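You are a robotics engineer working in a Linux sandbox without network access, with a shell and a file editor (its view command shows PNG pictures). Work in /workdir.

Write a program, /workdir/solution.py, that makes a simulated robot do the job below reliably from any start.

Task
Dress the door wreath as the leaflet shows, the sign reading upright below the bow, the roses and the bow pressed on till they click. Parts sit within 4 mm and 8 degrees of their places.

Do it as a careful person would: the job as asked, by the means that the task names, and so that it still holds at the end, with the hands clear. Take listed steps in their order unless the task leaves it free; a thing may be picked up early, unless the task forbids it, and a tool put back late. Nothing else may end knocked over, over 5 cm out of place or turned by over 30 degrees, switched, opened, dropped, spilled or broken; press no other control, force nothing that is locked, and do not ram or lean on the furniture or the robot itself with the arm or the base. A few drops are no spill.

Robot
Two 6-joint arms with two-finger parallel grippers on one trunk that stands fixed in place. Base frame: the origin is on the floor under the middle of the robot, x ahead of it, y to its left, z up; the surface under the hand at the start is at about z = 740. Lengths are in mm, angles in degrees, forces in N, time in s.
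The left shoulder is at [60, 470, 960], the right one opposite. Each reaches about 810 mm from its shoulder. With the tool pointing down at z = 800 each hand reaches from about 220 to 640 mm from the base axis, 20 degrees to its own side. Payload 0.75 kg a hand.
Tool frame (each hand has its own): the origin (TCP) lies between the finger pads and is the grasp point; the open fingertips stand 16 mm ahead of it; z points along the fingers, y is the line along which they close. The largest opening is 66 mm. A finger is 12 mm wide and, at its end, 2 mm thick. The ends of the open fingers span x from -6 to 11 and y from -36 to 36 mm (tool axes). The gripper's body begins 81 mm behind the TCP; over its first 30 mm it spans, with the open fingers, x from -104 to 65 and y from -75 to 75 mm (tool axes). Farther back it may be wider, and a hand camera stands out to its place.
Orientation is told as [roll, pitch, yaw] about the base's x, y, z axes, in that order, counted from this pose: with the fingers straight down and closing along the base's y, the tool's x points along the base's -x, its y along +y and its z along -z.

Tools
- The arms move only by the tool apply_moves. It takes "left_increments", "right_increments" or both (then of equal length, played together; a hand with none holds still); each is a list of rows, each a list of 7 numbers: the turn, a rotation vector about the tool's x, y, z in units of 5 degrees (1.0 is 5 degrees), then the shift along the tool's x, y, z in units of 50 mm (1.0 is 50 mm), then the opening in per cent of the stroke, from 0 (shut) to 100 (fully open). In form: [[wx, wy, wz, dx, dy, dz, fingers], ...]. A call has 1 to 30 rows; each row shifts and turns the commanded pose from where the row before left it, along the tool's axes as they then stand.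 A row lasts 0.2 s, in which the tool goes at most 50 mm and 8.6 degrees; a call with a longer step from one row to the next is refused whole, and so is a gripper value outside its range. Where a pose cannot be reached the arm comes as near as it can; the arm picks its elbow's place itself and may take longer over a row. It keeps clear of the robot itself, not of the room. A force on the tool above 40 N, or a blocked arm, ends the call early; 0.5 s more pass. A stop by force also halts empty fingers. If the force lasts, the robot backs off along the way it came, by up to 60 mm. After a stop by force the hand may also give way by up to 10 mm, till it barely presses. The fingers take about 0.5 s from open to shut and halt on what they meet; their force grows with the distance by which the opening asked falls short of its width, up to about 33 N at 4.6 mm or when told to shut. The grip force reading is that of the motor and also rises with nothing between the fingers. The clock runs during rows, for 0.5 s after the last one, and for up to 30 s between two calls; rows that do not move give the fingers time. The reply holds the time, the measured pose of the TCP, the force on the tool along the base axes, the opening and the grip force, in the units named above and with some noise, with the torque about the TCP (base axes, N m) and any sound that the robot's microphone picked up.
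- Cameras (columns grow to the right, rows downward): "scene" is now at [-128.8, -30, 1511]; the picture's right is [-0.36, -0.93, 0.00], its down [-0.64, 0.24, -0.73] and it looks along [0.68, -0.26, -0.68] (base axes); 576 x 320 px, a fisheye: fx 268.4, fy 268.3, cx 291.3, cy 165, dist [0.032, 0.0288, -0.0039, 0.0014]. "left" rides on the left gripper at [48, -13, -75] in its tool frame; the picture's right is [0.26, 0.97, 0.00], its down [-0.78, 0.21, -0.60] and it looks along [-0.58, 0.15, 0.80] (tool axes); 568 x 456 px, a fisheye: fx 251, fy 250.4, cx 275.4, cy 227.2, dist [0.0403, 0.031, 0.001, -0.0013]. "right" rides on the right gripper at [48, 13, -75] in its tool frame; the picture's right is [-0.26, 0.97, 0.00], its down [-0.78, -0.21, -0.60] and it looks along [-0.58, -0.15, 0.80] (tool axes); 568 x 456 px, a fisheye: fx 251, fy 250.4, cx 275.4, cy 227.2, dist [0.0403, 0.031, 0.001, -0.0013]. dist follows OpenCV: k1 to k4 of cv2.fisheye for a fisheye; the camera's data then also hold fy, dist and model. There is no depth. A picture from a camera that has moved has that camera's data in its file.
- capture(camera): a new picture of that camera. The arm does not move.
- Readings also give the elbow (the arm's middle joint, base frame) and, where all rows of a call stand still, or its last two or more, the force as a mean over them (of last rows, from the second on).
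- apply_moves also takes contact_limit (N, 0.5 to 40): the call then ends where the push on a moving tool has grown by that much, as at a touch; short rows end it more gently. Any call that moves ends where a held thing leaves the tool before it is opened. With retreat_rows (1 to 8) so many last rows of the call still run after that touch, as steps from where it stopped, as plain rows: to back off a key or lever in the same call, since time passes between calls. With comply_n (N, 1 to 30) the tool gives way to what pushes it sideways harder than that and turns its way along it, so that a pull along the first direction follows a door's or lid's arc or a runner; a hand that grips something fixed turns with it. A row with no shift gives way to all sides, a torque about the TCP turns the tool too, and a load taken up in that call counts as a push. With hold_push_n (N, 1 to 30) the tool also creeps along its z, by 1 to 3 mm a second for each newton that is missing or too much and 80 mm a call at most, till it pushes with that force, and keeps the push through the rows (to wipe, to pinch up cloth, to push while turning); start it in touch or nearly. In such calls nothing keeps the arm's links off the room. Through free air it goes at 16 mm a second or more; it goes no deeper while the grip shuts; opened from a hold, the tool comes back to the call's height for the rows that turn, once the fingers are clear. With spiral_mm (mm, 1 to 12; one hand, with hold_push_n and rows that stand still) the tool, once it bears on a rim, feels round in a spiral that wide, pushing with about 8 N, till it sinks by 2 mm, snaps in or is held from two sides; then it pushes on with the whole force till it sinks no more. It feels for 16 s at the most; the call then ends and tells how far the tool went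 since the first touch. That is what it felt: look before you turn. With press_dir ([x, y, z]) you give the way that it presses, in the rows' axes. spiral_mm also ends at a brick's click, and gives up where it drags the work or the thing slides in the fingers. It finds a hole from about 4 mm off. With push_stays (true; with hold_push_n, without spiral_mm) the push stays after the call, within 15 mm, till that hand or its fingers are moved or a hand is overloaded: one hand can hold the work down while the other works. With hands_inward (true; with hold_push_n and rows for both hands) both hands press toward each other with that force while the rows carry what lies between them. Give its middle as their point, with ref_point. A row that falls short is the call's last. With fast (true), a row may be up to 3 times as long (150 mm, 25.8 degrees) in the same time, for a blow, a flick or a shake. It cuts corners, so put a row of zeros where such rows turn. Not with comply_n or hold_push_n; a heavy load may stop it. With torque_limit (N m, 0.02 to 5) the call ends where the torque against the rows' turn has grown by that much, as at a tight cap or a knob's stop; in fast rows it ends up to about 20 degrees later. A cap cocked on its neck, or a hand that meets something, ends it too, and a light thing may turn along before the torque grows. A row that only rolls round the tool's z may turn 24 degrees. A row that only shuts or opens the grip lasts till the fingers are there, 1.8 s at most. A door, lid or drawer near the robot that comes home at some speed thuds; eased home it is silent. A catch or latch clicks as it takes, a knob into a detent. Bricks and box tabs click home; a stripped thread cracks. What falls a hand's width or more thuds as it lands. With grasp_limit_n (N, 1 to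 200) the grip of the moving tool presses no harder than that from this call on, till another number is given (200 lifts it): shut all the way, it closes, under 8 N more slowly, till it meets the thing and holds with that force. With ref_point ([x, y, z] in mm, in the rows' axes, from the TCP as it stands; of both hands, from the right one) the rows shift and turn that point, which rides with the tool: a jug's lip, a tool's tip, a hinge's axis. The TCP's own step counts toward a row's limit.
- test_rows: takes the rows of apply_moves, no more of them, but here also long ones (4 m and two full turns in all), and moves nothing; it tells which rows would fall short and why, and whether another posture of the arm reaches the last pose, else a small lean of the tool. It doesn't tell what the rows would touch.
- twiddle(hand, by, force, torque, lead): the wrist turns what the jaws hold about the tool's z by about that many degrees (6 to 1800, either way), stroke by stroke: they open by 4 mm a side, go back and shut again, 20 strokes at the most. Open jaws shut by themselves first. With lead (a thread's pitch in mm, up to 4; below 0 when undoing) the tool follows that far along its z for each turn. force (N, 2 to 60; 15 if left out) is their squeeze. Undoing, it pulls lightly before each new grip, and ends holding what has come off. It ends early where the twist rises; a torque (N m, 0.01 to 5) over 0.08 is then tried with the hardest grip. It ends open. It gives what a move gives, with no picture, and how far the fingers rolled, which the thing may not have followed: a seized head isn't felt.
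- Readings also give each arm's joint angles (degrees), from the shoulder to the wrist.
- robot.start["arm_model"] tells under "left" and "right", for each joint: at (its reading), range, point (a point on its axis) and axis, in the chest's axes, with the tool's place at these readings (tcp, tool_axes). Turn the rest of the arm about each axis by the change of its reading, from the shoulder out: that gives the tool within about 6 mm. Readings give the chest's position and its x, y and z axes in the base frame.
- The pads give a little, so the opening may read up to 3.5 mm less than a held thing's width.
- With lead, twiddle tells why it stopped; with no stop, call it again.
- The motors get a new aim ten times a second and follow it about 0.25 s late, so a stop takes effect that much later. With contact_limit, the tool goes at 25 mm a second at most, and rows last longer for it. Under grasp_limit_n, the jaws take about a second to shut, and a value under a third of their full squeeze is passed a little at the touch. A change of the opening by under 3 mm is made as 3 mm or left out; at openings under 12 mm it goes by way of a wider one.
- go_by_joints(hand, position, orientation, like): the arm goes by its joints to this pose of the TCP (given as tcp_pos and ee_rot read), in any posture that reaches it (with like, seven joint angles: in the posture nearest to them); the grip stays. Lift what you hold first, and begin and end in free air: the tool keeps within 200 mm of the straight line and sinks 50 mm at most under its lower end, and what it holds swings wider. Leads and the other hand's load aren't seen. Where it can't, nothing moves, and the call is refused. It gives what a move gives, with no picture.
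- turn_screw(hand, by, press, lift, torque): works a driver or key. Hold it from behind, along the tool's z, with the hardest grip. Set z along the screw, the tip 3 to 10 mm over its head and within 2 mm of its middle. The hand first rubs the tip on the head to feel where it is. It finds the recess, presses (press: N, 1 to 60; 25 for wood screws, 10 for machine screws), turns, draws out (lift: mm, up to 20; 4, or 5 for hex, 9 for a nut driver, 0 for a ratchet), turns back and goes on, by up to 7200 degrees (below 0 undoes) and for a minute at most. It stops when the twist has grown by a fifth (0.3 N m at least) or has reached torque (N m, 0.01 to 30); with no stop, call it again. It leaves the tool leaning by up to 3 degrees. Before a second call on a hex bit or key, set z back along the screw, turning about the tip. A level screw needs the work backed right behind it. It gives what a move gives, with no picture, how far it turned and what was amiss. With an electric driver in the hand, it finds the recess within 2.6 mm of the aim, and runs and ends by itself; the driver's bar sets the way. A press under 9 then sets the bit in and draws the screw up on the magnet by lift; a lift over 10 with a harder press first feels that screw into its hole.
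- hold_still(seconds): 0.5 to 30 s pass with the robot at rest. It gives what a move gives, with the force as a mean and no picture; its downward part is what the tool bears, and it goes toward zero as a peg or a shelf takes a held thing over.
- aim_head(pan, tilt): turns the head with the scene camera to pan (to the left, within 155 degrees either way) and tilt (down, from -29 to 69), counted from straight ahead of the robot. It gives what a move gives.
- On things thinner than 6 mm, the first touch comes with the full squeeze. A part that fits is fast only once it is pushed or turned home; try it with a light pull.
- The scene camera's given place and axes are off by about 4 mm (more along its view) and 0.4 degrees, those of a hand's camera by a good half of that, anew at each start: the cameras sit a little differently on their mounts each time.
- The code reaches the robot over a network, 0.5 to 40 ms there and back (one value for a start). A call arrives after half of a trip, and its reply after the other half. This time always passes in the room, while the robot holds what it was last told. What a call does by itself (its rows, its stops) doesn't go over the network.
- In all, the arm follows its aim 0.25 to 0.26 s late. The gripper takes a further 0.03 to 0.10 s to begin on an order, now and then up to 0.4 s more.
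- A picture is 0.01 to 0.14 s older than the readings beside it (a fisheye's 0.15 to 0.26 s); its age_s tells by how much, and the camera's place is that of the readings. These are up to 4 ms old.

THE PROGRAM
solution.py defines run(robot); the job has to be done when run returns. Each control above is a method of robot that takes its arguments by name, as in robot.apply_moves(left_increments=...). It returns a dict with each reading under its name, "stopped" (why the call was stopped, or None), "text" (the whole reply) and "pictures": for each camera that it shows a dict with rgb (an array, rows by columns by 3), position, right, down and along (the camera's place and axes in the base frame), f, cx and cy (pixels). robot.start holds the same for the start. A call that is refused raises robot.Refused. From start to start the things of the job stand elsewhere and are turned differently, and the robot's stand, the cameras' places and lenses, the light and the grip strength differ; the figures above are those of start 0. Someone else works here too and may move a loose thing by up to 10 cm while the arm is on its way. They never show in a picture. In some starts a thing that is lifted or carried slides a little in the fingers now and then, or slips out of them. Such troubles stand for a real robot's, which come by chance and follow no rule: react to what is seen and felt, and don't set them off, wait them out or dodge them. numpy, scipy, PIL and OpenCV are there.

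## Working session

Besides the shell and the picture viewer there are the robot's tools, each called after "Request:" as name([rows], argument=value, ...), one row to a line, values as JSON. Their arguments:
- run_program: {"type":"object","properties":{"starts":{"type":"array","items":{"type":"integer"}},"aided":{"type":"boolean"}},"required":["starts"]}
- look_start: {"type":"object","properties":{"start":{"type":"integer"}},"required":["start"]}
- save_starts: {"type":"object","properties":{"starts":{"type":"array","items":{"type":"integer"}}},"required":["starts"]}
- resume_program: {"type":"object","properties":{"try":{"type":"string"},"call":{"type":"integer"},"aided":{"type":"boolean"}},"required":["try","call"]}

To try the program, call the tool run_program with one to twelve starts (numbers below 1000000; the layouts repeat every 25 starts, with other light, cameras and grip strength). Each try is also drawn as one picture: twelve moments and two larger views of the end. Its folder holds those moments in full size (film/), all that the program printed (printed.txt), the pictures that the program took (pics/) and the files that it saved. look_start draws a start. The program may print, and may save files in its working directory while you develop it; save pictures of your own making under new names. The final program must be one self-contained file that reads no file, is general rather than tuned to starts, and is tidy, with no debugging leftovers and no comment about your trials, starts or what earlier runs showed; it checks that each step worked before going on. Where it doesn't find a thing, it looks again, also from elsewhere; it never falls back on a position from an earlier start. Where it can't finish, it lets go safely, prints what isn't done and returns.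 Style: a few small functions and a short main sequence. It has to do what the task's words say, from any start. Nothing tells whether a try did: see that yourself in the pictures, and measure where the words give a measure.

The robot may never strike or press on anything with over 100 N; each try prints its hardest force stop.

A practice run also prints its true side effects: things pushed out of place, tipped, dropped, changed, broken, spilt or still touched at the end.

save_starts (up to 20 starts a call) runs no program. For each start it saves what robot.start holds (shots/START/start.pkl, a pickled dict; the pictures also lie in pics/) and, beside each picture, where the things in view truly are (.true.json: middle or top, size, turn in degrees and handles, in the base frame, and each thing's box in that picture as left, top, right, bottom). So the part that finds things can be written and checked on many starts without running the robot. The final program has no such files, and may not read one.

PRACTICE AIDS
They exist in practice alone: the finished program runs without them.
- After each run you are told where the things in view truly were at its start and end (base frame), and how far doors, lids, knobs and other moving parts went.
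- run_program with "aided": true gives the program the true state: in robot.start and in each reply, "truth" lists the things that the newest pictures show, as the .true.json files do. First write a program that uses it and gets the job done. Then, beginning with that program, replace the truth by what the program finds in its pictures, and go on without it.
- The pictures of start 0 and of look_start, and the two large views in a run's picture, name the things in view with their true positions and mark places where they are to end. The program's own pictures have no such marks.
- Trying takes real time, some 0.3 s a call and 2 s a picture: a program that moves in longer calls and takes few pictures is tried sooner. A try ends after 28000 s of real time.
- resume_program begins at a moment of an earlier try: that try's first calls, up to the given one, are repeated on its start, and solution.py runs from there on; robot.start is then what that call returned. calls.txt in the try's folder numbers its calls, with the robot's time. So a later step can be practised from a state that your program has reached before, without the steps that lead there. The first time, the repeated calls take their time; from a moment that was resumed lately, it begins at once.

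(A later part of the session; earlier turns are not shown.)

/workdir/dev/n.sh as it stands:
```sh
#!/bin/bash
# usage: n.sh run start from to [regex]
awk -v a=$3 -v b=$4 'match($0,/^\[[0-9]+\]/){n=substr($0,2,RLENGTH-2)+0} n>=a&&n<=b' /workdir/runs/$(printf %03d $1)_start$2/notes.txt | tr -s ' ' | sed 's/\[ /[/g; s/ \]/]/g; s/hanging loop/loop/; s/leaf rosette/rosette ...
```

Request:
run_program(starts=[4,8,10,15,16,17,18,19,20,21,22,24], aided=true)

```text
start 4: the program ran to its end; ended at 2192 s after 1537 calls; force stops 0; side effects: none; picture: runs/029_start4/film.png
truly, at the start (base frame, mm): vine ring middle [533.0, -64.0, 772.0], turned -91.0 degrees; leaf rosette middle [677.0, 284.0, 754.0], turned 16.0 degrees; leaf rosette middle [675.0, 131.0, 754.0], turned -63.0 degrees; leaf rosette middle [550.0, 268.0, 754.0], turned -41.0 degrees; leaf rosette middle [549.0, 149.0, 754.0], turned -16.0 degrees; welcome sign middle [426.0, 202.0, 761.0], turned -91.0 degrees; hanging loop middle [652.0, -266.0, 754.0], turned -91.0 degrees; red rose head middle [419.0, -252.0, 771.0], turned -145.0 degrees; red rose head middle [503.0, -523.0, 762.0], turned -49.0 degrees; red rose head middle [372.0, -431.0, 771.0], turned 92.0 degrees; red rose head middle [563.0, -363.0, 771.0], turned -5.0 degrees; white rose head middle [384.0, -365.0, 769.0], turned -3.0 degrees; white rose head middle [563.0, -274.0, 769.0], turned 49.0 degrees; white rose head middle [452.0, -423.0, 769.0], turned -166.0 degrees; gold bow middle [704.0, -458.0, 763.0], turned 64.0 degrees; wreath board middle [538.0, -65.0, 749.0], turned -91.0 degrees
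truly, at the end (base frame, mm): vine ring middle [448.0, -79.0, 772.0], turned -93.0 degrees; leaf rosette middle [527.0, -14.0, 780.0], turned -21.0 degrees; leaf rosette middle [515.0, -157.0, 780.0], turned -93.0 degrees; leaf rosette middle [382.0, -9.0, 780.0], turned -94.0 degrees; leaf rosette middle [374.0, -149.0, 780.0], turned -96.0 degrees; welcome sign middle [449.0, -79.0, 777.0], turned -93.0 degrees; hanging loop middle [581.0, -85.0, 779.0], turned -90.0 degrees; red rose head middle [523.0, -12.0, 808.0], turned -50.0 degrees; red rose head middle [374.0, -145.0, 808.0], turned 5.0 degrees; red rose head middle [515.0, -154.0, 808.0], turned -116.0 degrees; red rose head middle [382.0, -4.0, 808.0], turned -2.0 degrees; white rose head middle [349.0, -73.0, 807.0], turned 49.0 degrees; white rose head middle [454.0, 21.0, 807.0], turned 18.0 degrees; white rose head middle [443.0, -179.0, 807.0], turned -155.0 degrees; gold bow middle [536.0, -83.0, 800.0], turned -96.0 degrees; folded pink t-shirt middle [545.0, 475.0, 771.0], turned -89.0 degrees
The wreath is dressed.

start 8: the program ran to its end; ended at 2445 s after 1707 calls; force stops 0; side effects: none; picture: runs/029_start8/film.png
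truly, at the start (base frame, mm): vine ring middle [490.0, 38.0, 772.0], turned -87.0 degrees; leaf rosette middle [651.0, 393.0, 754.0], turned -180.0 degrees; leaf rosette middle [646.0, 262.0, 754.0], turned -2.0 degrees; leaf rosette middle [477.0, 391.0, 754.0], turned 81.0 degrees; leaf rosette middle [535.0, 283.0, 754.0], turned -178.0 degrees; welcome sign middle [368.0, 298.0, 761.0], turned -87.0 degrees; hanging loop middle [611.0, -139.0, 754.0], turned 125.0 degrees; red rose head middle [341.0, -150.0, 771.0], turned 173.0 degrees; red rose head middle [432.0, -421.0, 762.0], turned 161.0 degrees; red rose head middle [338.0, -474.0, 762.0], turned -106.0 degrees; red rose head middle [552.0, -273.0, 771.0], turned -88.0 degrees; white rose head middle [342.0, -256.0, 769.0], turned 67.0 degrees; white rose head middle [502.0, -168.0, 769.0], turned -21.0 degrees; white rose head middle [412.0, -242.0, 769.0], turned 92.0 degrees; gold bow middle [656.0, -304.0, 763.0], turned 74.0 degrees; wreath board middle [495.0, 38.0, 749.0], turned -87.0 degrees
truly, at the end (base frame, mm): vine ring middle [420.0, 0.0, 772.0], turned -89.0 degrees; leaf rosette middle [485.0, 71.0, 780.0], turned -164.0 degrees; leaf rosette middle [496.0, -71.0, 780.0], turned -16.0 degrees; leaf rosette middle [351.0, 73.0, 780.0], turned 54.0 degrees; leaf rosette middle [348.0, -69.0, 780.0], turned 128.0 degrees; welcome sign middle [420.0, 0.0, 777.0], turned -89.0 degrees; hanging loop middle [552.0, 6.0, 779.0], turned -83.0 degrees; red rose head middle [489.0, 72.0, 808.0], turned -125.0 degrees; red rose head middle [492.0, -69.0, 808.0], turned -74.0 degrees; red rose head middle [351.0, -72.0, 808.0], turned -93.0 degrees; red rose head middle [348.0, 69.0,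 808.0], turned -92.0 degrees; white rose head middle [320.0, -2.0, 807.0], turned 133.0 degrees; white rose head middle [418.0, 100.0, 807.0], turned 71.0 degrees; white rose head middle [422.0, -100.0, 807.0], turned 75.0 degrees; gold bow middle [508.0, 2.0, 800.0], turned -89.0 degrees; folded pink t-shirt middle [495.0, 576.0, 771.0], turned -89.0 degrees
1364 the hanging loop does not lie as it should
1519 the right arm stopped short: something is in the way
1688 the wire on the ring is out of reach
The wreath is dressed.

start 10: the program ran to its end; ended at 2176 s after 1530 calls; force stops 0; side effects: none; picture: runs/029_start10/film.png
truly, at the start (base frame, mm): vine ring middle [490.0, -20.0, 772.0], turned -90.0 degrees; leaf rosette middle [667.0, 330.0, 754.0], turned -45.0 degrees; leaf rosette middle [617.0, 191.0, 754.0], turned -65.0 degrees; leaf rosette middle [525.0, 341.0, 754.0], turned 14.0 degrees; leaf rosette middle [504.0, 194.0, 754.0], turned -15.0 degrees; welcome sign middle [380.0, 245.0, 761.0], turned -90.0 degrees; hanging loop middle [612.0, -220.0, 754.0], turned -90.0 degrees; red rose head middle [325.0, -141.0, 771.0], turned -179.0 degrees; red rose head middle [372.0, -472.0, 762.0], turned -29.0 degrees; red rose head middle [365.0, -380.0, 771.0], turned -90.0 degrees; red rose head middle [539.0, -331.0, 771.0], turned -7.0 degrees; white rose head middle [343.0, -241.0, 769.0], turned -148.0 degrees; white rose head middle [514.0, -204.0, 769.0], turned -173.0 degrees; white rose head middle [472.0, -472.0, 760.0], turned 89.0 degrees; gold bow middle [662.0, -395.0, 763.0], turned -99.0 degrees; wreath board middle [495.0, -20.0, 749.0], turned -90.0 degrees
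truly, at the end (base frame, mm): vine ring middle [432.0, -12.0, 772.0], turned -92.0 degrees; leaf rosette middle [505.0, 53.0, 780.0], turned -92.0 degrees; leaf rosette middle [496.0, -86.0, 780.0], turned -162.0 degrees; leaf rosette middle [368.0, 59.0, 780.0], turned -20.0 degrees; leaf rosette middle [359.0, -84.0, 780.0], turned -91.0 degrees; welcome sign middle [433.0, -11.0, 777.0], turned -92.0 degrees; red rose head middle [363.0, 61.0, 808.0], turned 158.0 degrees; red rose head middle [359.0, -80.0, 808.0], turned 23.0 degrees; red rose head middle [500.0, -85.0, 808.0], turned 37.0 degrees; red rose head middle [505.0, 57.0, 808.0], turned 95.0 degrees; white rose head middle [332.0, -8.0, 807.0], turned -116.0 degrees; white rose head middle [435.0, 88.0, 807.0], turned -106.0 degrees; white rose head middle [429.0, -112.0, 807.0], turned 100.0 degrees; gold bow middle [519.0, -14.0, 800.0], turned -95.0 degrees; folded pink t-shirt middle [495.0, 525.0, 771.0], turned -89.0 degrees; folded pink t-shirt middle [505.0, 529.0, 750.0], turned -91.0 degrees
692 the left arm stopped short: something is in the way
1231 the wire on the ring is out of reach
1248 the wire on the ring is out of reach
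1265 the wire on the ring is out of reach
1282 the wire on the ring is out of reach
1299 the wire on the ring is out of reach
1316 the wire on the ring is out of reach
1333 the wire on the ring is out of reach
1350 the wire on the ring is out of reach
1506 the wire on the ring is out of reach
1523 the wire on the ring is out of reach
Not done: the hanging loop on the top peg (the wire on the ring is out of reach).

start 15: the program ran to its end; ended at 2556 s after 1813 calls; force stops 0; side effects: none; picture: runs/029_start15/film.png
truly, at the start (base frame, mm): vine ring middle [490.0, 80.0, 772.0], turned -90.0 degrees; leaf rosette middle [664.0, 445.0, 754.0], turned -23.0 degrees; leaf rosette middle [617.0, 291.0, 754.0], turned -65.0 degrees; leaf rosette middle [522.0, 437.0, 754.0], turned 82.0 degrees; leaf rosette middle [504.0, 294.0, 754.0], turned -15.0 degrees; welcome sign middle [380.0, 345.0, 761.0], turned -90.0 degrees; hanging loop middle [600.0, -115.0, 754.0], turned -118.0 degrees; red rose head middle [346.0, -96.0, 771.0], turned 113.0 degrees; red rose head middle [456.0, -187.0, 771.0], turned 121.0 degrees; red rose head middle [585.0, -381.0, 762.0], turned -70.0 degrees; red rose head middle [351.0, -178.0, 771.0], turned -11.0 degrees; white rose head middle [297.0, -256.0, 758.0], turned -135.0 degrees; white rose head middle [450.0, -110.0, 769.0], turned -90.0 degrees; white rose head middle [399.0, -374.0, 760.0], turned -3.0 degrees; gold bow middle [748.0, -226.0, 754.0], turned -145.0 degrees; wreath board middle [495.0, 80.0, 749.0], turned -90.0 degrees
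truly, at the end (base frame, mm): vine ring middle [414.0, 48.0, 772.0], turned -88.0 degrees; leaf rosette middle [483.0, 117.0, 780.0], turned -88.0 degrees; leaf rosette middle [483.0, -21.0, 780.0], turned -163.0 degrees; leaf rosette middle [344.0, 120.0, 780.0], turned 54.0 degrees; leaf rosette middle [350.0, -25.0, 780.0], turned -21.0 degrees; welcome sign middle [415.0, 49.0, 777.0], turned -88.0 degrees; hanging loop middle [546.0, 53.0, 779.0], turned -87.0 degrees; red rose head middle [483.0, 121.0, 808.0], turned 128.0 degrees; red rose head middle [487.0, -20.0, 808.0], turned 75.0 degrees; red rose head middle [345.0, -24.0, 808.0], turned 7.0 degrees; red rose head middle [341.0, 117.0, 808.0], turned -68.0 degrees; white rose head middle [417.0, -52.0, 807.0], turned 135.0 degrees; white rose head middle [411.0, 148.0, 807.0], turned -131.0 degrees; white rose head middle [314.0, 46.0, 807.0], turned -7.0 degrees; gold bow middle [501.0, 51.0, 800.0], turned -90.0 degrees; folded pink t-shirt middle [495.0, 625.0, 771.0], turned -89.0 degrees
1159 the right arm stopped short: out of reach
1276 the white rose is no longer where it was
1372 the fingers did not close on the leaf as they should
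1603 the hanging loop does not lie as it should
1664 the fingers did not close on the bow as they should
The wreath is dressed.

start 16: the program ran to its end; ended at 2731 s after 1941 calls; force stops 0; side effects: none; picture: runs/029_start16/film.png
truly, at the start (base frame, mm): vine ring middle [440.0, 130.0, 772.0], turned -90.0 degrees; leaf rosette middle [730.0, 396.0, 745.0], turned 110.0 degrees; leaf rosette middle [596.0, 350.0, 754.0], turned -61.0 degrees; leaf rosette middle [451.0, 477.0, 754.0], turned 63.0 degrees; leaf rosette middle [454.0, 344.0, 754.0], turned -15.0 degrees; welcome sign middle [330.0, 395.0, 761.0], turned -90.0 degrees; hanging loop middle [554.0, -62.0, 754.0], turned 48.0 degrees; red rose head middle [322.0, -39.0, 771.0], turned 107.0 degrees; red rose head middle [400.0, -145.0, 771.0], turned -90.0 degrees; red rose head middle [301.0, -329.0, 762.0], turned 106.0 degrees; red rose head middle [479.0, -342.0, 762.0], turned -3.0 degrees; white rose head middle [315.0, -145.0, 769.0], turned -90.0 degrees; white rose head middle [456.0, -38.0, 769.0], turned 105.0 degrees; white rose head middle [388.0, -221.0, 769.0], turned -85.0 degrees; gold bow middle [592.0, -201.0, 763.0], turned -100.0 degrees; wreath board middle [445.0, 130.0, 749.0], turned -90.0 degrees
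truly, at the end (base frame, mm): vine ring middle [383.0, 88.0, 772.0], turned -92.0 degrees; leaf rosette middle [460.0, 154.0, 780.0], turned -21.0 degrees; leaf rosette middle [316.0, 157.0, 780.0], turned -91.0 degrees; leaf rosette middle [455.0, 12.0, 780.0], turned -24.0 degrees; leaf rosette middle [314.0, 19.0, 780.0], turned -19.0 degrees; welcome sign middle [384.0, 88.0, 777.0], turned -92.0 degrees; hanging loop middle [515.0, 82.0, 779.0], turned -93.0 degrees; red rose head middle [456.0, 155.0, 808.0], turned -177.0 degrees; red rose head middle [315.0, 161.0, 808.0], turned -108.0 degrees; red rose head middle [309.0, 20.0, 808.0], turned 85.0 degrees; red rose head middle [451.0, 14.0, 808.0], turned 105.0 degrees; white rose head middle [283.0, 92.0, 807.0], turned -113.0 degrees; white rose head middle [387.0, 187.0, 807.0], turned -172.0 degrees; white rose head middle [379.0, -12.0, 807.0], turned -48.0 degrees; gold bow middle [470.0, 83.0, 800.0], turned -89.0 degrees; folded pink t-shirt middle [445.0, 675.0, 771.0], turned -89.0 degrees
273 the leaf rosette is no longer where it was
1422 the hanging loop does not lie as it should
1519 the bow lies badly in the fingers
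1584 the bow lies badly in the fingers
1653 the bow lies badly in the fingers
1724 the bow lies badly in the fingers
1794 the right arm stopped short: stopped in row 7 (right hand): the held thing left the tool; the commanded pose is now the measured one
The wreath is dressed.

start 17: the program ran to its end; ended at 3167 s after 2265 calls; force stops 0; side effects: none; picture: runs/029_start17/film.png
truly, at the start (base frame, mm): vine ring middle [440.0, 80.0, 772.0], turned -90.0 degrees; leaf rosette middle [695.0, 443.0, 745.0], turned -138.0 degrees; leaf rosette middle [567.0, 291.0, 754.0], turned -65.0 degrees; leaf rosette middle [477.0, 455.0, 754.0], turned 3.0 degrees; leaf rosette middle [416.0, 296.0, 754.0], turned -88.0 degrees; welcome sign middle [330.0, 345.0, 761.0], turned -90.0 degrees; hanging loop middle [612.0, -64.0, 754.0], turned -163.0 degrees; red rose head middle [342.0, -136.0, 771.0], turned 84.0 degrees; red rose head middle [388.0, -278.0, 771.0], turned 3.0 degrees; red rose head middle [285.0, -220.0, 771.0], turned 23.0 degrees; red rose head middle [492.0, -348.0, 762.0], turned 147.0 degrees; white rose head middle [555.0, -235.0, 769.0], turned 56.0 degrees; white rose head middle [435.0, -97.0, 769.0], turned -25.0 degrees; white rose head middle [400.0, -369.0, 760.0], turned -85.0 degrees; gold bow middle [697.0, -237.0, 754.0], turned -67.0 degrees; wreath board middle [445.0, 80.0, 749.0], turned -90.0 degrees
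truly, at the end (base frame, mm): vine ring middle [382.0, 13.0, 772.0], turned -84.0 degrees; leaf rosette middle [445.0, 87.0, 780.0], turned -84.0 degrees; leaf rosette middle [456.0, -51.0, 780.0], turned -159.0 degrees; leaf rosette middle [308.0, 74.0, 780.0], turned -14.0 degrees; leaf rosette middle [320.0, -69.0, 780.0], turned -82.0 degrees; welcome sign middle [382.0, 13.0, 777.0], turned -84.0 degrees; hanging loop middle [513.0, 29.0, 779.0], turned -80.0 degrees; red rose head middle [444.0, 91.0, 808.0], turned 174.0 degrees; red rose head middle [460.0, -50.0, 808.0], turned 105.0 degrees; red rose head middle [304.0, 75.0, 808.0], turned -62.0 degrees; red rose head middle [319.0, -65.0, 808.0], turned 144.0 degrees; white rose head middle [371.0, 112.0, 807.0], turned 43.0 degrees; white rose head middle [282.0, 2.0, 807.0], turned -11.0 degrees; white rose head middle [393.0, -87.0, 807.0], turned -82.0 degrees; gold bow middle [469.0, 23.0, 800.0], turned -88.0 degrees; folded pink t-shirt middle [445.0, 625.0, 771.0], turned -89.0 degrees
152 the fingers did not close on the peg as they should
558 the leaf rosette does not lie as it should
699 the leaf rosette does not lie as it should
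899 the left arm stopped short: stopped in row 7 (left hand): the held thing left the tool; the commanded pose is now the measured one
1073 the hanging loop would not go onto its peg
1626 the right arm stopped short: something is in the way
2099 the bow would not go onto its peg
The wreath is dressed.

start 18: the program ran to its end; ended at 2228 s after 1550 calls; force stops 0; side effects: none; picture: runs/029_start18/film.png
truly, at the start (base frame, mm): vine ring middle [490.0, -70.0, 772.0], turned -90.0 degrees; leaf rosette middle [731.0, 309.0, 745.0], turned 63.0 degrees; leaf rosette middle [617.0, 142.0, 754.0], turned -65.0 degrees; leaf rosette middle [503.0, 263.0, 754.0], turned -40.0 degrees; leaf rosette middle [504.0, 144.0, 754.0], turned -15.0 degrees; welcome sign middle [380.0, 195.0, 761.0], turned -90.0 degrees; hanging loop middle [612.0, -270.0, 754.0], turned -90.0 degrees; red rose head middle [321.0, -199.0, 771.0], turned -9.0 degrees; red rose head middle [443.0, -373.0, 771.0], turned 23.0 degrees; red rose head middle [333.0, -490.0, 759.0], turned 113.0 degrees; red rose head middle [528.0, -542.0, 762.0], turned 159.0 degrees; white rose head middle [365.0, -345.0, 769.0], turned -90.0 degrees; white rose head middle [507.0, -247.0, 769.0], turned -105.0 degrees; white rose head middle [418.0, -452.0, 769.0], turned -30.0 degrees; gold bow middle [647.0, -458.0, 763.0], turned -36.0 degrees; wreath board middle [495.0, -70.0, 749.0], turned -90.0 degrees
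truly, at the end (base frame, mm): vine ring middle [413.0, -43.0, 772.0], turned -98.0 degrees; leaf rosette middle [497.0, 16.0, 780.0], turned -26.0 degrees; leaf rosette middle [473.0, -127.0, 780.0], turned -98.0 degrees; leaf rosette middle [353.0, 32.0, 780.0], turned -98.0 degrees; leaf rosette middle [338.0, -105.0, 780.0], turned -27.0 degrees; welcome sign middle [414.0, -43.0, 777.0], turned -98.0 degrees; hanging loop middle [544.0, -62.0, 779.0], turned -100.0 degrees; red rose head middle [493.0, 17.0, 808.0], turned -78.0 degrees; red rose head middle [353.0, 36.0, 808.0], turned 128.0 degrees; red rose head middle [474.0, -123.0, 808.0], turned -125.0 degrees; red rose head middle [334.0, -104.0, 808.0], turned -135.0 degrees; white rose head middle [314.0, -30.0, 807.0], turned -36.0 degrees; white rose head middle [427.0, 56.0, 807.0], turned -167.0 degrees; white rose head middle [400.0, -142.0, 807.0], turned -32.0 degrees; gold bow middle [500.0, -55.0, 800.0], turned -100.0 degrees; folded pink t-shirt middle [495.0, 476.0, 771.0], turned -89.0 degrees
The wreath is dressed.

start 19: the program ran to its end; ended at 2030 s after 1364 calls; force stops 2, the hardest at 41 N; side effects: none; picture: runs/029_start19/film.png
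truly, at the start (base frame, mm): vine ring middle [422.0, 130.0, 772.0], turned -178.0 degrees; leaf rosette middle [610.0, 492.0, 754.0], turned 164.0 degrees; leaf rosette middle [589.0, 322.0, 754.0], turned -94.0 degrees; leaf rosette middle [495.0, 494.0, 754.0], turned -73.0 degrees; leaf rosette middle [454.0, 344.0, 754.0], turned -15.0 degrees; welcome sign middle [330.0, 395.0, 761.0], turned -90.0 degrees; hanging loop middle [620.0, 68.0, 754.0], turned -89.0 degrees; red rose head middle [315.0, -60.0, 771.0], turned -90.0 degrees; red rose head middle [381.0, -139.0, 771.0], turned -155.0 degrees; red rose head middle [289.0, -338.0, 762.0], turned -152.0 degrees; red rose head middle [513.0, -232.0, 771.0], turned 125.0 degrees; white rose head middle [483.0, -139.0, 769.0], turned 105.0 degrees; white rose head middle [457.0, -42.0, 769.0], turned 61.0 degrees; white rose head middle [409.0, -300.0, 760.0], turned -76.0 degrees; gold bow middle [683.0, -232.0, 754.0], turned -70.0 degrees; wreath board middle [445.0, 130.0, 749.0], turned -90.0 degrees
truly, at the end (base frame, mm): vine ring middle [400.0, 100.0, 772.0], turned -180.0 degrees; leaf rosette middle [474.0, 174.0, 780.0], turned 55.0 degrees; leaf rosette middle [468.0, 28.0, 780.0], turned -164.0 degrees; leaf rosette middle [329.0, 166.0, 780.0], turned -93.0 degrees; leaf rosette middle [333.0, 28.0, 780.0], turned -17.0 degrees; welcome sign middle [401.0, 99.0, 777.0], turned -90.0 degrees; red rose head middle [315.0, -60.0, 771.0], turned -90.0 degrees; red rose head middle [381.0, -139.0, 771.0], turned -155.0 degrees; red rose head middle [338.0, -431.0, 762.0], turned -151.0 degrees; red rose head middle [513.0, -232.0, 771.0], turned 125.0 degrees; white rose head middle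 [483.0, -139.0, 769.0], turned 105.0 degrees; white rose head middle [457.0, -42.0, 769.0], turned 61.0 degrees; white rose head middle [409.0, -300.0, 760.0], turned -76.0 degrees; gold bow middle [683.0, -232.0, 754.0], turned -70.0 degrees; folded pink t-shirt middle [445.0, 675.0, 771.0], turned -89.0 degrees; folded pink t-shirt middle [455.0, 679.0, 750.0], turned -91.0 degrees
601 the hanging loop is no longer where it was
642 the hanging loop is no longer where it was
731 the hanging loop is no longer where it was
837 the left arm stopped short: stopped in row 1 (left hand): the force on the tool passed its limit at 41 N (the readings are from after the stop); the commanded pose is now the measured one
933 the left arm stopped short: stopped in row 2 (left hand): the force on the tool passed its limit at 40 N (the readings are from after the stop); the commanded pose is now the measured one
1088 the hanging loop is no longer where it was
1264 the hanging loop is no longer where it was
1356 the hanging loop is no longer where it was
Not done: the hanging loop on the top peg (the hanging loop is no longer where it was).
Not done: the red rose on the top left peg (not put on).
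Not done: the red rose on the bottom left peg (not put on).
Not done: the red rose on the top right peg (not put on).
Not done: the red rose on the bottom right peg (not put on).
Not done: the white rose on the left peg (not put on).
Not done: the white rose on the bottom peg (not put on).
Not done: the white rose on the right peg (not put on).
Not done: the bow on the top peg (not put on).

start 20: the program ran to its end; ended at 2342 s after 1696 calls; force stops 0; side effects: none; picture: runs/029_start20/film.png
truly, at the start (base frame, mm): vine ring middle [540.0, -20.0, 772.0], turned -90.0 degrees; leaf rosette middle [665.0, 311.0, 754.0], turned -90.0 degrees; leaf rosette middle [646.0, 174.0, 754.0], turned 93.0 degrees; leaf rosette middle [539.0, 358.0, 754.0], turned -96.0 degrees; leaf rosette middle [517.0, 189.0, 754.0], turned -71.0 degrees; welcome sign middle [430.0, 245.0, 761.0], turned -90.0 degrees; hanging loop middle [662.0, -220.0, 754.0], turned -90.0 degrees; red rose head middle [435.0, -219.0, 771.0], turned 1.0 degrees; red rose head middle [549.0, -361.0, 771.0], turned 97.0 degrees; red rose head middle [420.0, -482.0, 762.0], turned -102.0 degrees; red rose head middle [625.0, -343.0, 771.0], turned -163.0 degrees; white rose head middle [415.0, -295.0, 769.0], turned -90.0 degrees; white rose head middle [512.0, -226.0, 769.0], turned -176.0 degrees; white rose head middle [511.0, -472.0, 760.0], turned -20.0 degrees; gold bow middle [759.0, -387.0, 754.0], turned 123.0 degrees; wreath board middle [545.0, -20.0, 749.0], turned -90.0 degrees
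truly, at the end (base frame, mm): vine ring middle [468.0, -74.0, 772.0], turned -89.0 degrees; leaf rosette middle [538.0, -6.0, 780.0], turned -88.0 degrees; leaf rosette middle [542.0, -139.0, 780.0], turned 58.0 degrees; leaf rosette middle [393.0, -6.0, 780.0], turned -162.0 degrees; leaf rosette middle [395.0, -147.0, 780.0], turned -162.0 degrees; welcome sign middle [469.0, -73.0, 777.0], turned -89.0 degrees; hanging loop middle [600.0, -75.0, 779.0], turned -95.0 degrees; red rose head middle [537.0, -2.0, 808.0], turned 101.0 degrees; red rose head middle [396.0, -5.0, 808.0], turned -162.0 degrees; red rose head middle [399.0, -146.0, 808.0], turned -69.0 degrees; red rose head middle [540.0, -143.0, 808.0], turned -157.0 degrees; white rose head middle [368.0, -76.0, 807.0], turned -111.0 degrees; white rose head middle [466.0, 26.0, 807.0], turned 148.0 degrees; white rose head middle [470.0, -174.0, 807.0], turned -7.0 degrees; gold bow middle [556.0, -71.0, 800.0], turned -93.0 degrees; folded pink t-shirt middle [545.0, 525.0, 771.0], turned -89.0 degrees
695 the hanging loop would not go onto its peg
1350 the wire on the ring is out of reach
1366 the wire on the ring is out of reach
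1383 the wire on the ring is out of reach
1400 the wire on the ring is out of reach
1417 the wire on the ring is out of reach
1434 the wire on the ring is out of reach
1451 the wire on the ring is out of reach
1468 the wire on the ring is out of reach
The wreath is dressed.

start 21: the program ran to its end; ended at 3088 s after 2080 calls; force stops 0; side effects: none; picture: runs/029_start21/film.png
truly, at the start (base frame, mm): vine ring middle [422.0, 10.0, 772.0], turned 179.0 degrees; leaf rosette middle [633.0, 397.0, 754.0], turned -112.0 degrees; leaf rosette middle [636.0, 224.0, 754.0], turned 160.0 degrees; leaf rosette middle [501.0, 398.0, 754.0], turned -154.0 degrees; leaf rosette middle [504.0, 244.0, 754.0], turned -15.0 degrees; welcome sign middle [380.0, 295.0, 761.0], turned -90.0 degrees; hanging loop middle [626.0, 100.0, 754.0], turned -36.0 degrees; red rose head middle [382.0, -167.0, 771.0], turned 0.0 degrees; red rose head middle [450.0, -245.0, 771.0], turned -90.0 degrees; red rose head middle [322.0, -422.0, 762.0], turned -6.0 degrees; red rose head middle [547.0, -198.0, 771.0], turned 108.0 degrees; white rose head middle [331.0, -255.0, 769.0], turned 62.0 degrees; white rose head middle [450.0, -160.0, 769.0], turned -90.0 degrees; white rose head middle [493.0, -425.0, 760.0], turned 127.0 degrees; gold bow middle [633.0, -316.0, 763.0], turned -54.0 degrees; wreath board middle [495.0, 30.0, 749.0], turned -90.0 degrees
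truly, at the end (base frame, mm): vine ring middle [456.0, -10.0, 772.0], turned 170.0 degrees; leaf rosette middle [535.0, 46.0, 780.0], turned -161.0 degrees; leaf rosette middle [511.0, -89.0, 780.0], turned 132.0 degrees; leaf rosette middle [396.0, 73.0, 780.0], turned 170.0 degrees; leaf rosette middle [373.0, -71.0, 780.0], turned -112.0 degrees; welcome sign middle [457.0, -10.0, 777.0], turned -100.0 degrees; hanging loop middle [587.0, -29.0, 777.0], turned -93.0 degrees; red rose head middle [539.0, 47.0, 808.0], turned -116.0 degrees; red rose head middle [514.0, -92.0, 808.0], turned -162.0 degrees; red rose head middle [374.0, -68.0, 808.0], turned 34.0 degrees; red rose head middle [399.0, 72.0, 808.0], turned 95.0 degrees; white rose head middle [358.0, 7.0, 807.0], turned 91.0 degrees; white rose head middle [474.0, 88.0, 807.0], turned -152.0 degrees; white rose head middle [489.0, -293.0, 769.0], turned 139.0 degrees; gold bow middle [633.0, -316.0, 763.0], turned -54.0 degrees; folded pink t-shirt middle [495.0, 575.0, 771.0], turned -89.0 degrees
485 the left arm stopped short: stopped in row 7 (left hand): the held thing left the tool; the commanded pose is now the measured one
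609 the hanging loop is out of reach
1217 the white rose would not go onto its peg
1334 the white rose would not go onto its peg
1455 the white rose would not go onto its peg
1574 the white rose would not go onto its peg
1696 the white rose would not go onto its peg
1816 the white rose would not go onto its peg
1936 the white rose would not go onto its peg
2059 the white rose would not go onto its peg
Not done: the white rose on the right peg (the white rose would not go onto its peg).
Not done: the bow on the top peg (not put on).

start 22: the program ran to its end; ended at 3809 s after 2700 calls; force stops 0; side effects: none; picture: runs/029_start22/film.png
truly, at the start (base frame, mm): vine ring middle [490.0, 30.0, 772.0], turned -90.0 degrees; leaf rosette middle [724.0, 384.0, 745.0], turned -134.0 degrees; leaf rosette middle [646.0, 230.0, 754.0], turned 14.0 degrees; leaf rosette middle [481.0, 395.0, 754.0], turned -168.0 degrees; leaf rosette middle [528.0, 245.0, 754.0], turned -3.0 degrees; welcome sign middle [380.0, 295.0, 761.0], turned -90.0 degrees; hanging loop middle [597.0, -184.0, 754.0], turned 37.0 degrees; red rose head middle [365.0, -160.0, 771.0], turned -90.0 degrees; red rose head middle [445.0, -272.0, 771.0], turned 129.0 degrees; red rose head middle [313.0, -411.0, 762.0], turned 18.0 degrees; red rose head middle [570.0, -389.0, 760.0], turned -57.0 degrees; white rose head middle [296.0, -231.0, 758.0], turned 83.0 degrees; white rose head middle [502.0, -150.0, 769.0], turned -150.0 degrees; white rose head middle [449.0, -418.0, 760.0], turned -78.0 degrees; gold bow middle [684.0, -319.0, 764.0], turned -102.0 degrees; wreath board middle [495.0, 30.0, 749.0], turned -90.0 degrees
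truly, at the end (base frame, mm): vine ring middle [413.0, 10.0, 772.0], turned -90.0 degrees; leaf rosette middle [482.0, 84.0, 780.0], turned 122.0 degrees; leaf rosette middle [487.0, -63.0, 780.0], turned -21.0 degrees; leaf rosette middle [341.0, 84.0, 780.0], turned 125.0 degrees; leaf rosette middle [346.0, -61.0, 780.0], turned -18.0 degrees; welcome sign middle [413.0, 11.0, 777.0], turned -90.0 degrees; hanging loop middle [545.0, 5.0, 777.0], turned -98.0 degrees; red rose head middle [484.0, 80.0, 808.0], turned -18.0 degrees; red rose head middle [343.0, 81.0, 808.0], turned -106.0 degrees; red rose head middle [342.0, -60.0, 808.0], turned 71.0 degrees; red rose head middle [484.0, -61.0, 808.0], turned 55.0 degrees; white rose head middle [413.0, -90.0, 807.0], turned -72.0 degrees; white rose head middle [414.0, 110.0, 807.0], turned 168.0 degrees; white rose head middle [313.0, 11.0, 807.0], turned 26.0 degrees; gold bow middle [684.0, -319.0, 764.0], turned -102.0 degrees; folded pink t-shirt middle [495.0, 575.0, 771.0], turned -89.0 degrees
1199 the white rose is no longer where it was
1243 the white rose is no longer where it was
1287 the white rose is no longer where it was
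1331 the white rose is no longer where it was
1376 the white rose is no longer where it was
1487 the white rose would not go onto its peg
1639 the wire on the ring is out of reach
1657 the wire on the ring is out of reach
1675 the wire on the ring is out of reach
1693 the wire on the ring is out of reach
1711 the wire on the ring is out of reach
1729 the wire on the ring is out of reach
1747 the wire on the ring is out of reach
1765 the wire on the ring is out of reach
1934 the bow is out of reach
2041 the bow is out of reach
2216 no loose bow is in sight
2356 the bow is out of reach
2433 the bow is out of reach
2608 the bow is out of reach
50, in travel
    self.follow([self.solve(self.raised(self.tool(q), SAFE - 10)) for q in path])
    ~~~~~~~~~~~^^^^^^^^^^^^^^^^^^^^^^^^^^^^^^^^^^^^^^^^^^^^^^^^^^^^^^^^^^^^^^^^^^
  File "solution.py", line 193, in follow
    self.send(commands, pace)
    ~~~~~~~~~^^^^^^^^^^^^^^^^
  File "solution.py", line 179, in send
    reply = self.robot.apply_moves(**{self.name + "_increments": rows[first:first + 30]}, **options)
  File "solution.py", line 1593, in call
    assert STATE['n']<KEEP.get('limit',2700),'too many calls'
           ^^^^^^^^^^^^^^^^^^^^^^^^^^^^^^^^^
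AssertionError: too many calls

start 24: the program ran to its end; ended at 3396 s after 2319 calls; force stops 0; side effects: none; picture: runs/029_start24/film.png
truly, at the start (base frame, mm): vine ring middle [490.0, 30.0, 772.0], turned -90.0 degrees; leaf rosette middle [676.0, 329.0, 754.0], turned 127.0 degrees; leaf rosette middle [613.0, 212.0, 754.0], turned -96.0 degrees; leaf rosette middle [503.0, 362.0, 754.0], turned -40.0 degrees; leaf rosette middle [504.0, 244.0, 754.0], turned -15.0 degrees; welcome sign middle [380.0, 295.0, 761.0], turned -90.0 degrees; hanging loop middle [612.0, -170.0, 754.0], turned -90.0 degrees; red rose head middle [365.0, -160.0, 771.0], turned -90.0 degrees; red rose head middle [417.0, -263.0, 771.0], turned -90.0 degrees; red rose head middle [315.0, -434.0, 762.0], turned -137.0 degrees; red rose head middle [443.0, -423.0, 762.0], turned -76.0 degrees; white rose head middle [320.0, -91.0, 769.0], turned 168.0 degrees; white rose head middle [511.0, -170.0, 769.0], turned 151.0 degrees; white rose head middle [490.0, -325.0, 769.0], turned 161.0 degrees; gold bow middle [641.0, -376.0, 764.0], turned 173.0 degrees; wreath board middle [495.0, 30.0, 749.0], turned -90.0 degrees
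truly, at the end (base frame, mm): vine ring middle [500.0, 120.0, 772.0], turned -59.0 degrees; leaf rosette middle [520.0, 219.0, 780.0], turned 166.0 degrees; leaf rosette middle [595.0, 93.0, 780.0], turned -120.0 degrees; leaf rosette middle [405.0, 142.0, 780.0], turned -67.0 degrees; leaf rosette middle [479.0, 25.0, 780.0], turned 8.0 degrees; welcome sign middle [500.0, 121.0, 777.0], turned -59.0 degrees; hanging loop middle [615.0, 184.0, 777.0], turned -66.0 degrees; red rose head middle [524.0, 217.0, 808.0], turned 15.0 degrees; red rose head middle [597.0, 96.0, 808.0], turned -154.0 degrees; red rose head middle [475.0, 23.0, 808.0], turned -80.0 degrees; red rose head middle [403.0, 145.0, 808.0], turned 105.0 degrees; white rose head middle [414.0, 69.0, 807.0], turned 70.0 degrees; white rose head middle [494.0, -201.0, 769.0], turned 126.0 degrees; white rose head middle [449.0, 206.0, 807.0], turned -77.0 degrees; gold bow middle [641.0, -376.0, 764.0], turned 173.0 degrees; folded pink t-shirt middle [495.0, 575.0, 771.0], turned -89.0 degrees
881 the red rose would not go onto its peg
1206 the white rose would not go onto its peg
1290 the right arm stopped short: something is in the way
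1551 the white rose would not go onto its peg
1668 the white rose would not go onto its peg
1777 the white rose would not go onto its peg
1898 the white rose would not go onto its peg
2010 the white rose would not go onto its peg
2070 the white rose is no longer where it was
2178 the right arm stopped short: something is in the way
2297 the white rose would not go onto its peg
Not done: the white rose on the right peg (the white rose would not go onto its peg).
Not done: the bow on the top peg (not put on).
```

```bash
cd /workdir; cp -r dev/src old/src_029; python3 dev/tries.py 29 white | cut -c1-230; W=150 dev/n.sh 29 21 1120 1340 | grep -v "settle" | head -70
```

```text
10 1006 whi [58, 55, 49, -7, 46, 15] (1,0,z-2,t1)2pP 1 
10 1074 whi [60, 44, 66, 2, 70, -22] (-0,-2,z-0,t1)-0P 1 
10 1142 whi [44, 40, 73, 1, 67, 34] (-0,-1,z0,t0)1P 1 OK
15 1092 whi [62, 59, 48, -11, 29, 18] (1,1,z-1,t1)1P 1 FAIL
15 1211 whi [60, 45, 66, 15, 56, -50] (-1,-2,z1,t1)-2pP 1 FAIL
15 1326 whi [34, 41, 92, 78, 54, -121] (-0,5,z-2,t4)2P 1 OK
16 1098 whi [47, 20, 112, -25, 43, 75] (-0,1,z-3,t4)-0pP 1 
16 1163 whi [65, 52, 52, 14, 64, -60] (-0,1,z-1,t2)1P 1 
16 1229 whi [60, 46, 62, -17, 65, 54] (-1,-1,z0,t1)-2pP 1 OK
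17 1744 whi [64, 54, 52, -11, 40, 20] (-0,-2,z0,t1)2P 1 
17 1816 whi [61, 40, 74, 16, 60, -67] (2,-3,z-0,t1)2P 1 
17 1886 whi [51, 40, 74, 1, 67, 36] (-2,-0,z-1,t0)-0P 1 OK
18 1100 whi [59, 50, 59, -20, 44, 29] (0,-1,z0,t1)-1P 1 
18 1169 whi [61, 44, 66, -3, 74, -13] (1,-1,z-3,t2)-0P 1 
18 1236 whi [44, 33, 86, -3, 60, 35] (0,0,z-2,t1)-1P 1 OK
20 1120 whi [56, 58, 49, -4, 32, -3] (-0,1,z-0,t2)2P 1 
20 1187 whi [56, 41, 72, 5, 53, -35] (-2,-3,z-1,t3)0P 1 
20 1261 whi [45, 45, 64, -8, 66, 36] (2,1,z-1,t1)-2P 1 OK
21 1016 whi [60, 54, 52, -10, 38, 16] (4,0,z-2,t2)3P 1 
21 1088 whi [62, 47, 61, 1, 72, -17] (-0,-2,z-1,t2)1pP 1 
21 1156 whi [48, 39, 76, -4, 61, 36] (0,2,z-1,t1)1pppp (-2,2,z-2,t1)1pppp (0,-0,z-3,t6)1pppp 3 FAIL
21 1279 whi [48, 39, 75, -4, 61, 45] (0,3,z-1,t1)1pppp (-0,1,z-1,t1)2pppp (-1,-1,z-1,t1)-1pppp 3 FAIL
21 1396 whi [47, 40, 74, -3, 62, 46] (-0,-0,z-3,t1)0pppp (-0,1,z-4,t0)1pppp (2,-0,z-5,t2)1pppp 3 FAIL
21 1517 whi [47, 40, 75, -4, 61, 43] (2,3,z-6,t1)3pppp (0,0,z-6,t1)-0pppp (1,-2,z-6,t1)1pppp 3 FAIL
21 1638 whi [47, 39, 76, -5, 61, 50] (2,0,z-6,t1)1pppp (-1,1,z-5,t1)2pppp (2,-1,z-6,t1)3pppp 3 FAIL
21 1757 whi [46, 39, 75, -4, 61, 49] (3,2,z-6,t2)3pppp (2,0,z-6,t1)1pppp (0,-3,z-7,t3)1pppp 3 FAIL
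21 1880 whi [45, 40, 75, -5, 60, 43] (1,1,z-6,t2)1pppp (-1,2,z-7,t2)2pppp (2,0,z-6,t3)1pppp 3 FAIL
21 1998 whi [45, 40, 75, -5, 61, 45] (2,2,z-8,t2)4pppp (-0,1,z-6,t1)2pppp (1,-1,z-7,t1)1pppp 3 FAIL
22 1069 whi [61, 59, 45, -11, 36, 12] (-0,1,z-1,t1)3P 1 
22 1138 whi [63, 50, 54, 2, 71, -39] (-0,-2,z0,t1)1P 1 FAIL
22 1425 whi [36, 34, 101, 76, 40, -121] (2,-0,z-5,t11)1pppp (2,-2,z-5,t10)1pppp (3,2,z-6,t12)1pppp 3 FAIL
22 1552 whi [54, 34, 86, -22, 50, 63] (-0,3,z-3,t3)1P 1 OK
24 1147 whi [37, 43, 68, 19, 79, 44] (1,-1,z-6,t11)1pppp (-1,-3,z-6,t11)0pppp (2,0,z-6,t11)0pppp 3 FAIL
24 1352 whi [61, 57, 48, -8, 40, 14] (-0,4,z-4,t1)2pP 1 
24 1425 whi [59, 45, 62, 6, 78, -12] (-0,-2,z-1,t0)-1pP 1 
24 1493 whi [51, 35, 83, -16, 49, 56] (2,-1,z20,t179)1 (-1,-2,z20,t179)3 (4,-1,z21,t179)2 3 FAIL
24 1614 whi [49, 47, 58, -3, 66, 30] (-0,1,z21,t177)0 (-0,0,z20,t177)1 (-0,-2,z21,t177)2 3 FAIL
24 1732 whi [47, 47, 59, -2, 64, 20] (-2,1,z21,t180)3 (-4,-1,z22,t180)1 (1,1,z22,t180)2 3 FAIL
24 1840 whi [47, 51, 52, -1, 62, 6] (-5,0,z22,t178)-0 (-4,-3,z22,t178)-1 (-4,-5,z20,t179)-2 3 FAIL
24 1960 whi [47, 50, 55, -2, 55, 10] (2,0,z19,t179)1 (-2,-2,z20,t178)3 (2,1,z18,t178)-2 3 FAIL
24 2121 whi [49, 52, 54, -14, 48, 34] (1,2,z18,t178)2 (4,-0,z17,t178)4 2 FAIL
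24 2242 whi [48, 57, 46, -10, 43, 18] (2,-2,z21,t179)1 (4,1,z18,t178)-5 (-2,-0,z20,t178)4 3 FAIL
4 1010 whi [55, 49, 60, -15, 43, 27] (2,0,z-2,t2)0ppP 1 
4 1079 whi [54, 38, 76, 3, 64, -24] (2,1,z-1,t0)2P 1 
4 1146 whi [37, 36, 80, 2, 62, 24] (2,-1,z-2,t1)0P 1 OK
8 1010 whi [59, 59, 45, 0, 36, 1] (-1,0,z-4,t3)3pP 1 
8 1081 whi [61, 49, 56, 5, 71, -23] (-1,0,z-0,t0)-1pP 1 
8 1155 whi [48, 44, 65, -2, 67, 38] (-1,1,z-1,t2)1P 1 OK
lea 111111111111111111111111111111111111111111111111
sig 111111111111
han 11101101111111
red 000000000000000000000000000000000000000000000
whi 001001001001001001000000000000010000000000001001
bow 111011111
[1132] ring 0.53 [421.6 6.9 773.8] -0.2 [0.4 1.9 -0.4] ringerr [5.6 -1.1] -0.2 #156
[1132] note right [('bow', 632, -317, 0.94), ('whi', 488, -425, 0.84)]
[1146] inspect white rose 0.44 [494.1 -428.9 739.9] 0 6 parterr [1.1 -3.9 -0.1] T 0 yaw -1 #159
[1146] plan white rose 1 right 0.7
[1153] last look white rose 0.44 [-0.1 0.4 0.2] parterr [1 -3.5 0.1] T 0 yaw -1 #160
[1156] grab white rose 44.8 [-0.2 -0.7 -1.2] [5.9 31.5 103.3 -0.3 39.6 5]
[1159] in_hand white rose 0.48 [0.4 0.4 -0.4] [-0.1 -0.1 0.1] #161
[1159] goal 0 0.2
[1163] in_hand white rose 0.49 [0.3 0.3 -0.4] [-0 -0.1 0.1] #162
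[1163] ring 0.63 [421.8 6 774.2] -0.5 [0.2 -0.9 0.4] ringerr [5.8 -2] -0.5 #163
[1168] in_hand white rose 0.48 [0.2 0.3 -0.4] [-0.3 -0.1 0.1] #164
[1168] ring 0.64 [421.9 6 773.9] -0.5 [0.1 -0 -0.4] ringerr [5.9 -2] -0.5 #165
[1172] hover [-0.2 0.5 14.6] [48 39 76 -4 61 36] TRUE [0 2 13.5] tilt 1 yaw 0
[1173] sink 1.4
[1174] seek False [1.3 -0.7 -0.4]
[1175] press 13 False [1.4 -0.9 -0.7]
[1176] press 18 False [1.3 -1 -0.8]
[1177] press 23 False [1.3 -0.8 -0.9]
[1178] press 28 False [1.4 -0.9 -1]
[1184] in_hand white rose 0.47 [-0 0.2 -0.5] [-0.5 -0.1 0.1] #166
[1184] ring 0.61 [423.3 4.4 774.3] -1.7 [1.4 -1.6 0.4] ringerr [5.3 -2.6] -0.7 #167
[1188] in_hand white rose 0.49 [-0.1 0.2 -0.5] [-0.7 -0.1 0.1] #168
[1188] ring 0.63 [423.5 4.4 773.7] -1.8 [0.2 -0 -0.5] ringerr [5.5 -2.6] -0.8 #169
[1190] hover [0.6 0.4 14.5] [48 39 76 -4 61 38] TRUE [-2.3 2 12.5] tilt 1 yaw 0
[1191] sink 0.78
[1192] seek False [2.9 -0.7 -0.8]
[1193] press 13 False [3.1 -0.6 -1.2]
[1194] press 18 False [3.3 -0.7 -1.3]
[1195] press 23 False [4 -0.6 -1.5]
[1196] press 28 False [4.5 -0.6 -1.6]
[1202] in_hand white rose 0.48 [-0.1 0.3 -0.5] [-0.6 -0.1 0.1] #170
[1202] ring 0.6 [426.2 4.3 774.2] -2.8 [2.7 -0 0.5] ringerr [6.2 -2.7] -0.8 #171
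[1205] in_hand white rose 0.47 [-0.2 0.3 -0.4] [-0.6 -0.1 0] #172
[1205] ring 0.61 [426.3 4.2 773.7] -2.8 [0.1 -0.2 -0.4] ringerr [6.3 -2.8] -0.8 #173
[1209] hover [-0.2 -0.4 13.6] [48 39 75 -4 62 39] TRUE [0.5 -0.1 10.5] tilt 6 yaw 0
[1210] sink 1.4
[1211] seek False [1.9 1 -1.4]
[1212] press 13 False [2.6 1.2 -2]
[1213] press 18 False [2.6 1.2 -2.1]
[1214] press 23 False [2.7 1.1 -2.2]
[1215] press 28 False [2.9 1.2 -2.3]
[1217] TROUBLE the white rose would not go onto its peg
[1218] put back 4 0.2 [493 -296.3 748.9]
[1223] in_hand white rose 0.51 [0.1 0.3 -0.4] [-0.1 -0 -0] #174
[1237] reach white rose (6,) right [0.3403462592458189, 1.0394164249213234]
[1255] ring 0.54 [428.2 4.4 773.9] -3.3 [1.9 0.2 0.2] ringerr [5.2 -1.6] -0.3 #175
[1255] note right [('bow', 632, -317, 0.99), ('whi', 491, -293, 0.84)]
[1269] inspect white rose 0.58 [490.1 -296.5 749] 0 3 parterr [2.1 -3.5 0] T 0 yaw 1 #178
[1269] plan white rose 1 right 0.6
[1276] last look white rose 0.52 [-0.2 0.1 0.3] parterr [1.9 -3.5 0.3] T 0 yaw 1 #179
[1279] grab white rose 45.0 [0.5 -0 0.1] [22.5 34.1 95.5 -0.2 44.6 5.7]
[1282] in_hand white rose 0.47 [0.4 0.2 -0.4] [0 -0 -0] #180
[1282] goal 0 0.2
[1286] in_hand white rose 0.47 [0.5 0.3 -0.4] [-0.1 -0.1 0] #181
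[1286] ring 0.6 [428.2 3.7 774.9] -3.4 [0.1 -0.7 1] ringerr [5.2 -2.3] -0.4 #182
[1289] in_hand white rose 0.48 [0.4 0.2 -0.3] [-0.2 -0.1 0] #183
[1289] ring 0.62 [428.2 3.5 774.7] -3.4 [-0.1 -0.2 -0.2] ringerr [5.2 -2.5] -0.4 #184
[1292] hover [0.1 -0.2 12.9] [48 39 75 -4 61 45] TRUE [0.2 2.9 11.5] tilt 1 yaw -2
[1293] sink 1.32
[1294] >> [] stopped in row 3 (right hand): it sank and bears again, or is held from two sides; the commanded pose is now the measured one
[1294] seek False [2.4 0.8 -0.7]
[1295] press 13 False [2.5 0.6 -0.9]
[1296] press 18 False [2.3 0.3 -1]
[1297] press 23 False [2 -0 -1.1]
[1298] press 28 False [2 -0 -1.2]
[1304] in_hand white rose 0.46 [0.5 0.1 -0.3] [-0.2 -0.1 0.1] #185
[1304] ring 0.58 [429.4 6.6 774.8] -2.7 [1.2 3.1 0.2] ringerr [5.4 -2.4] -0.7 #186
[1307] in_hand white rose 0.47 [0.3 0.1 -0.3] [-0.3 -0 0.1] #187
[1307] ring 0.61 [429.4 6.4 775.2] -2.7 [-0 -0.2 0.3] ringerr [5.4 -2.6] -0.7 #188
[1309] hover [0.1 -0.6 13.3] [48 40 74 -4 63 45] TRUE [-0.5 0.9 12.5] tilt 1 yaw -2
```

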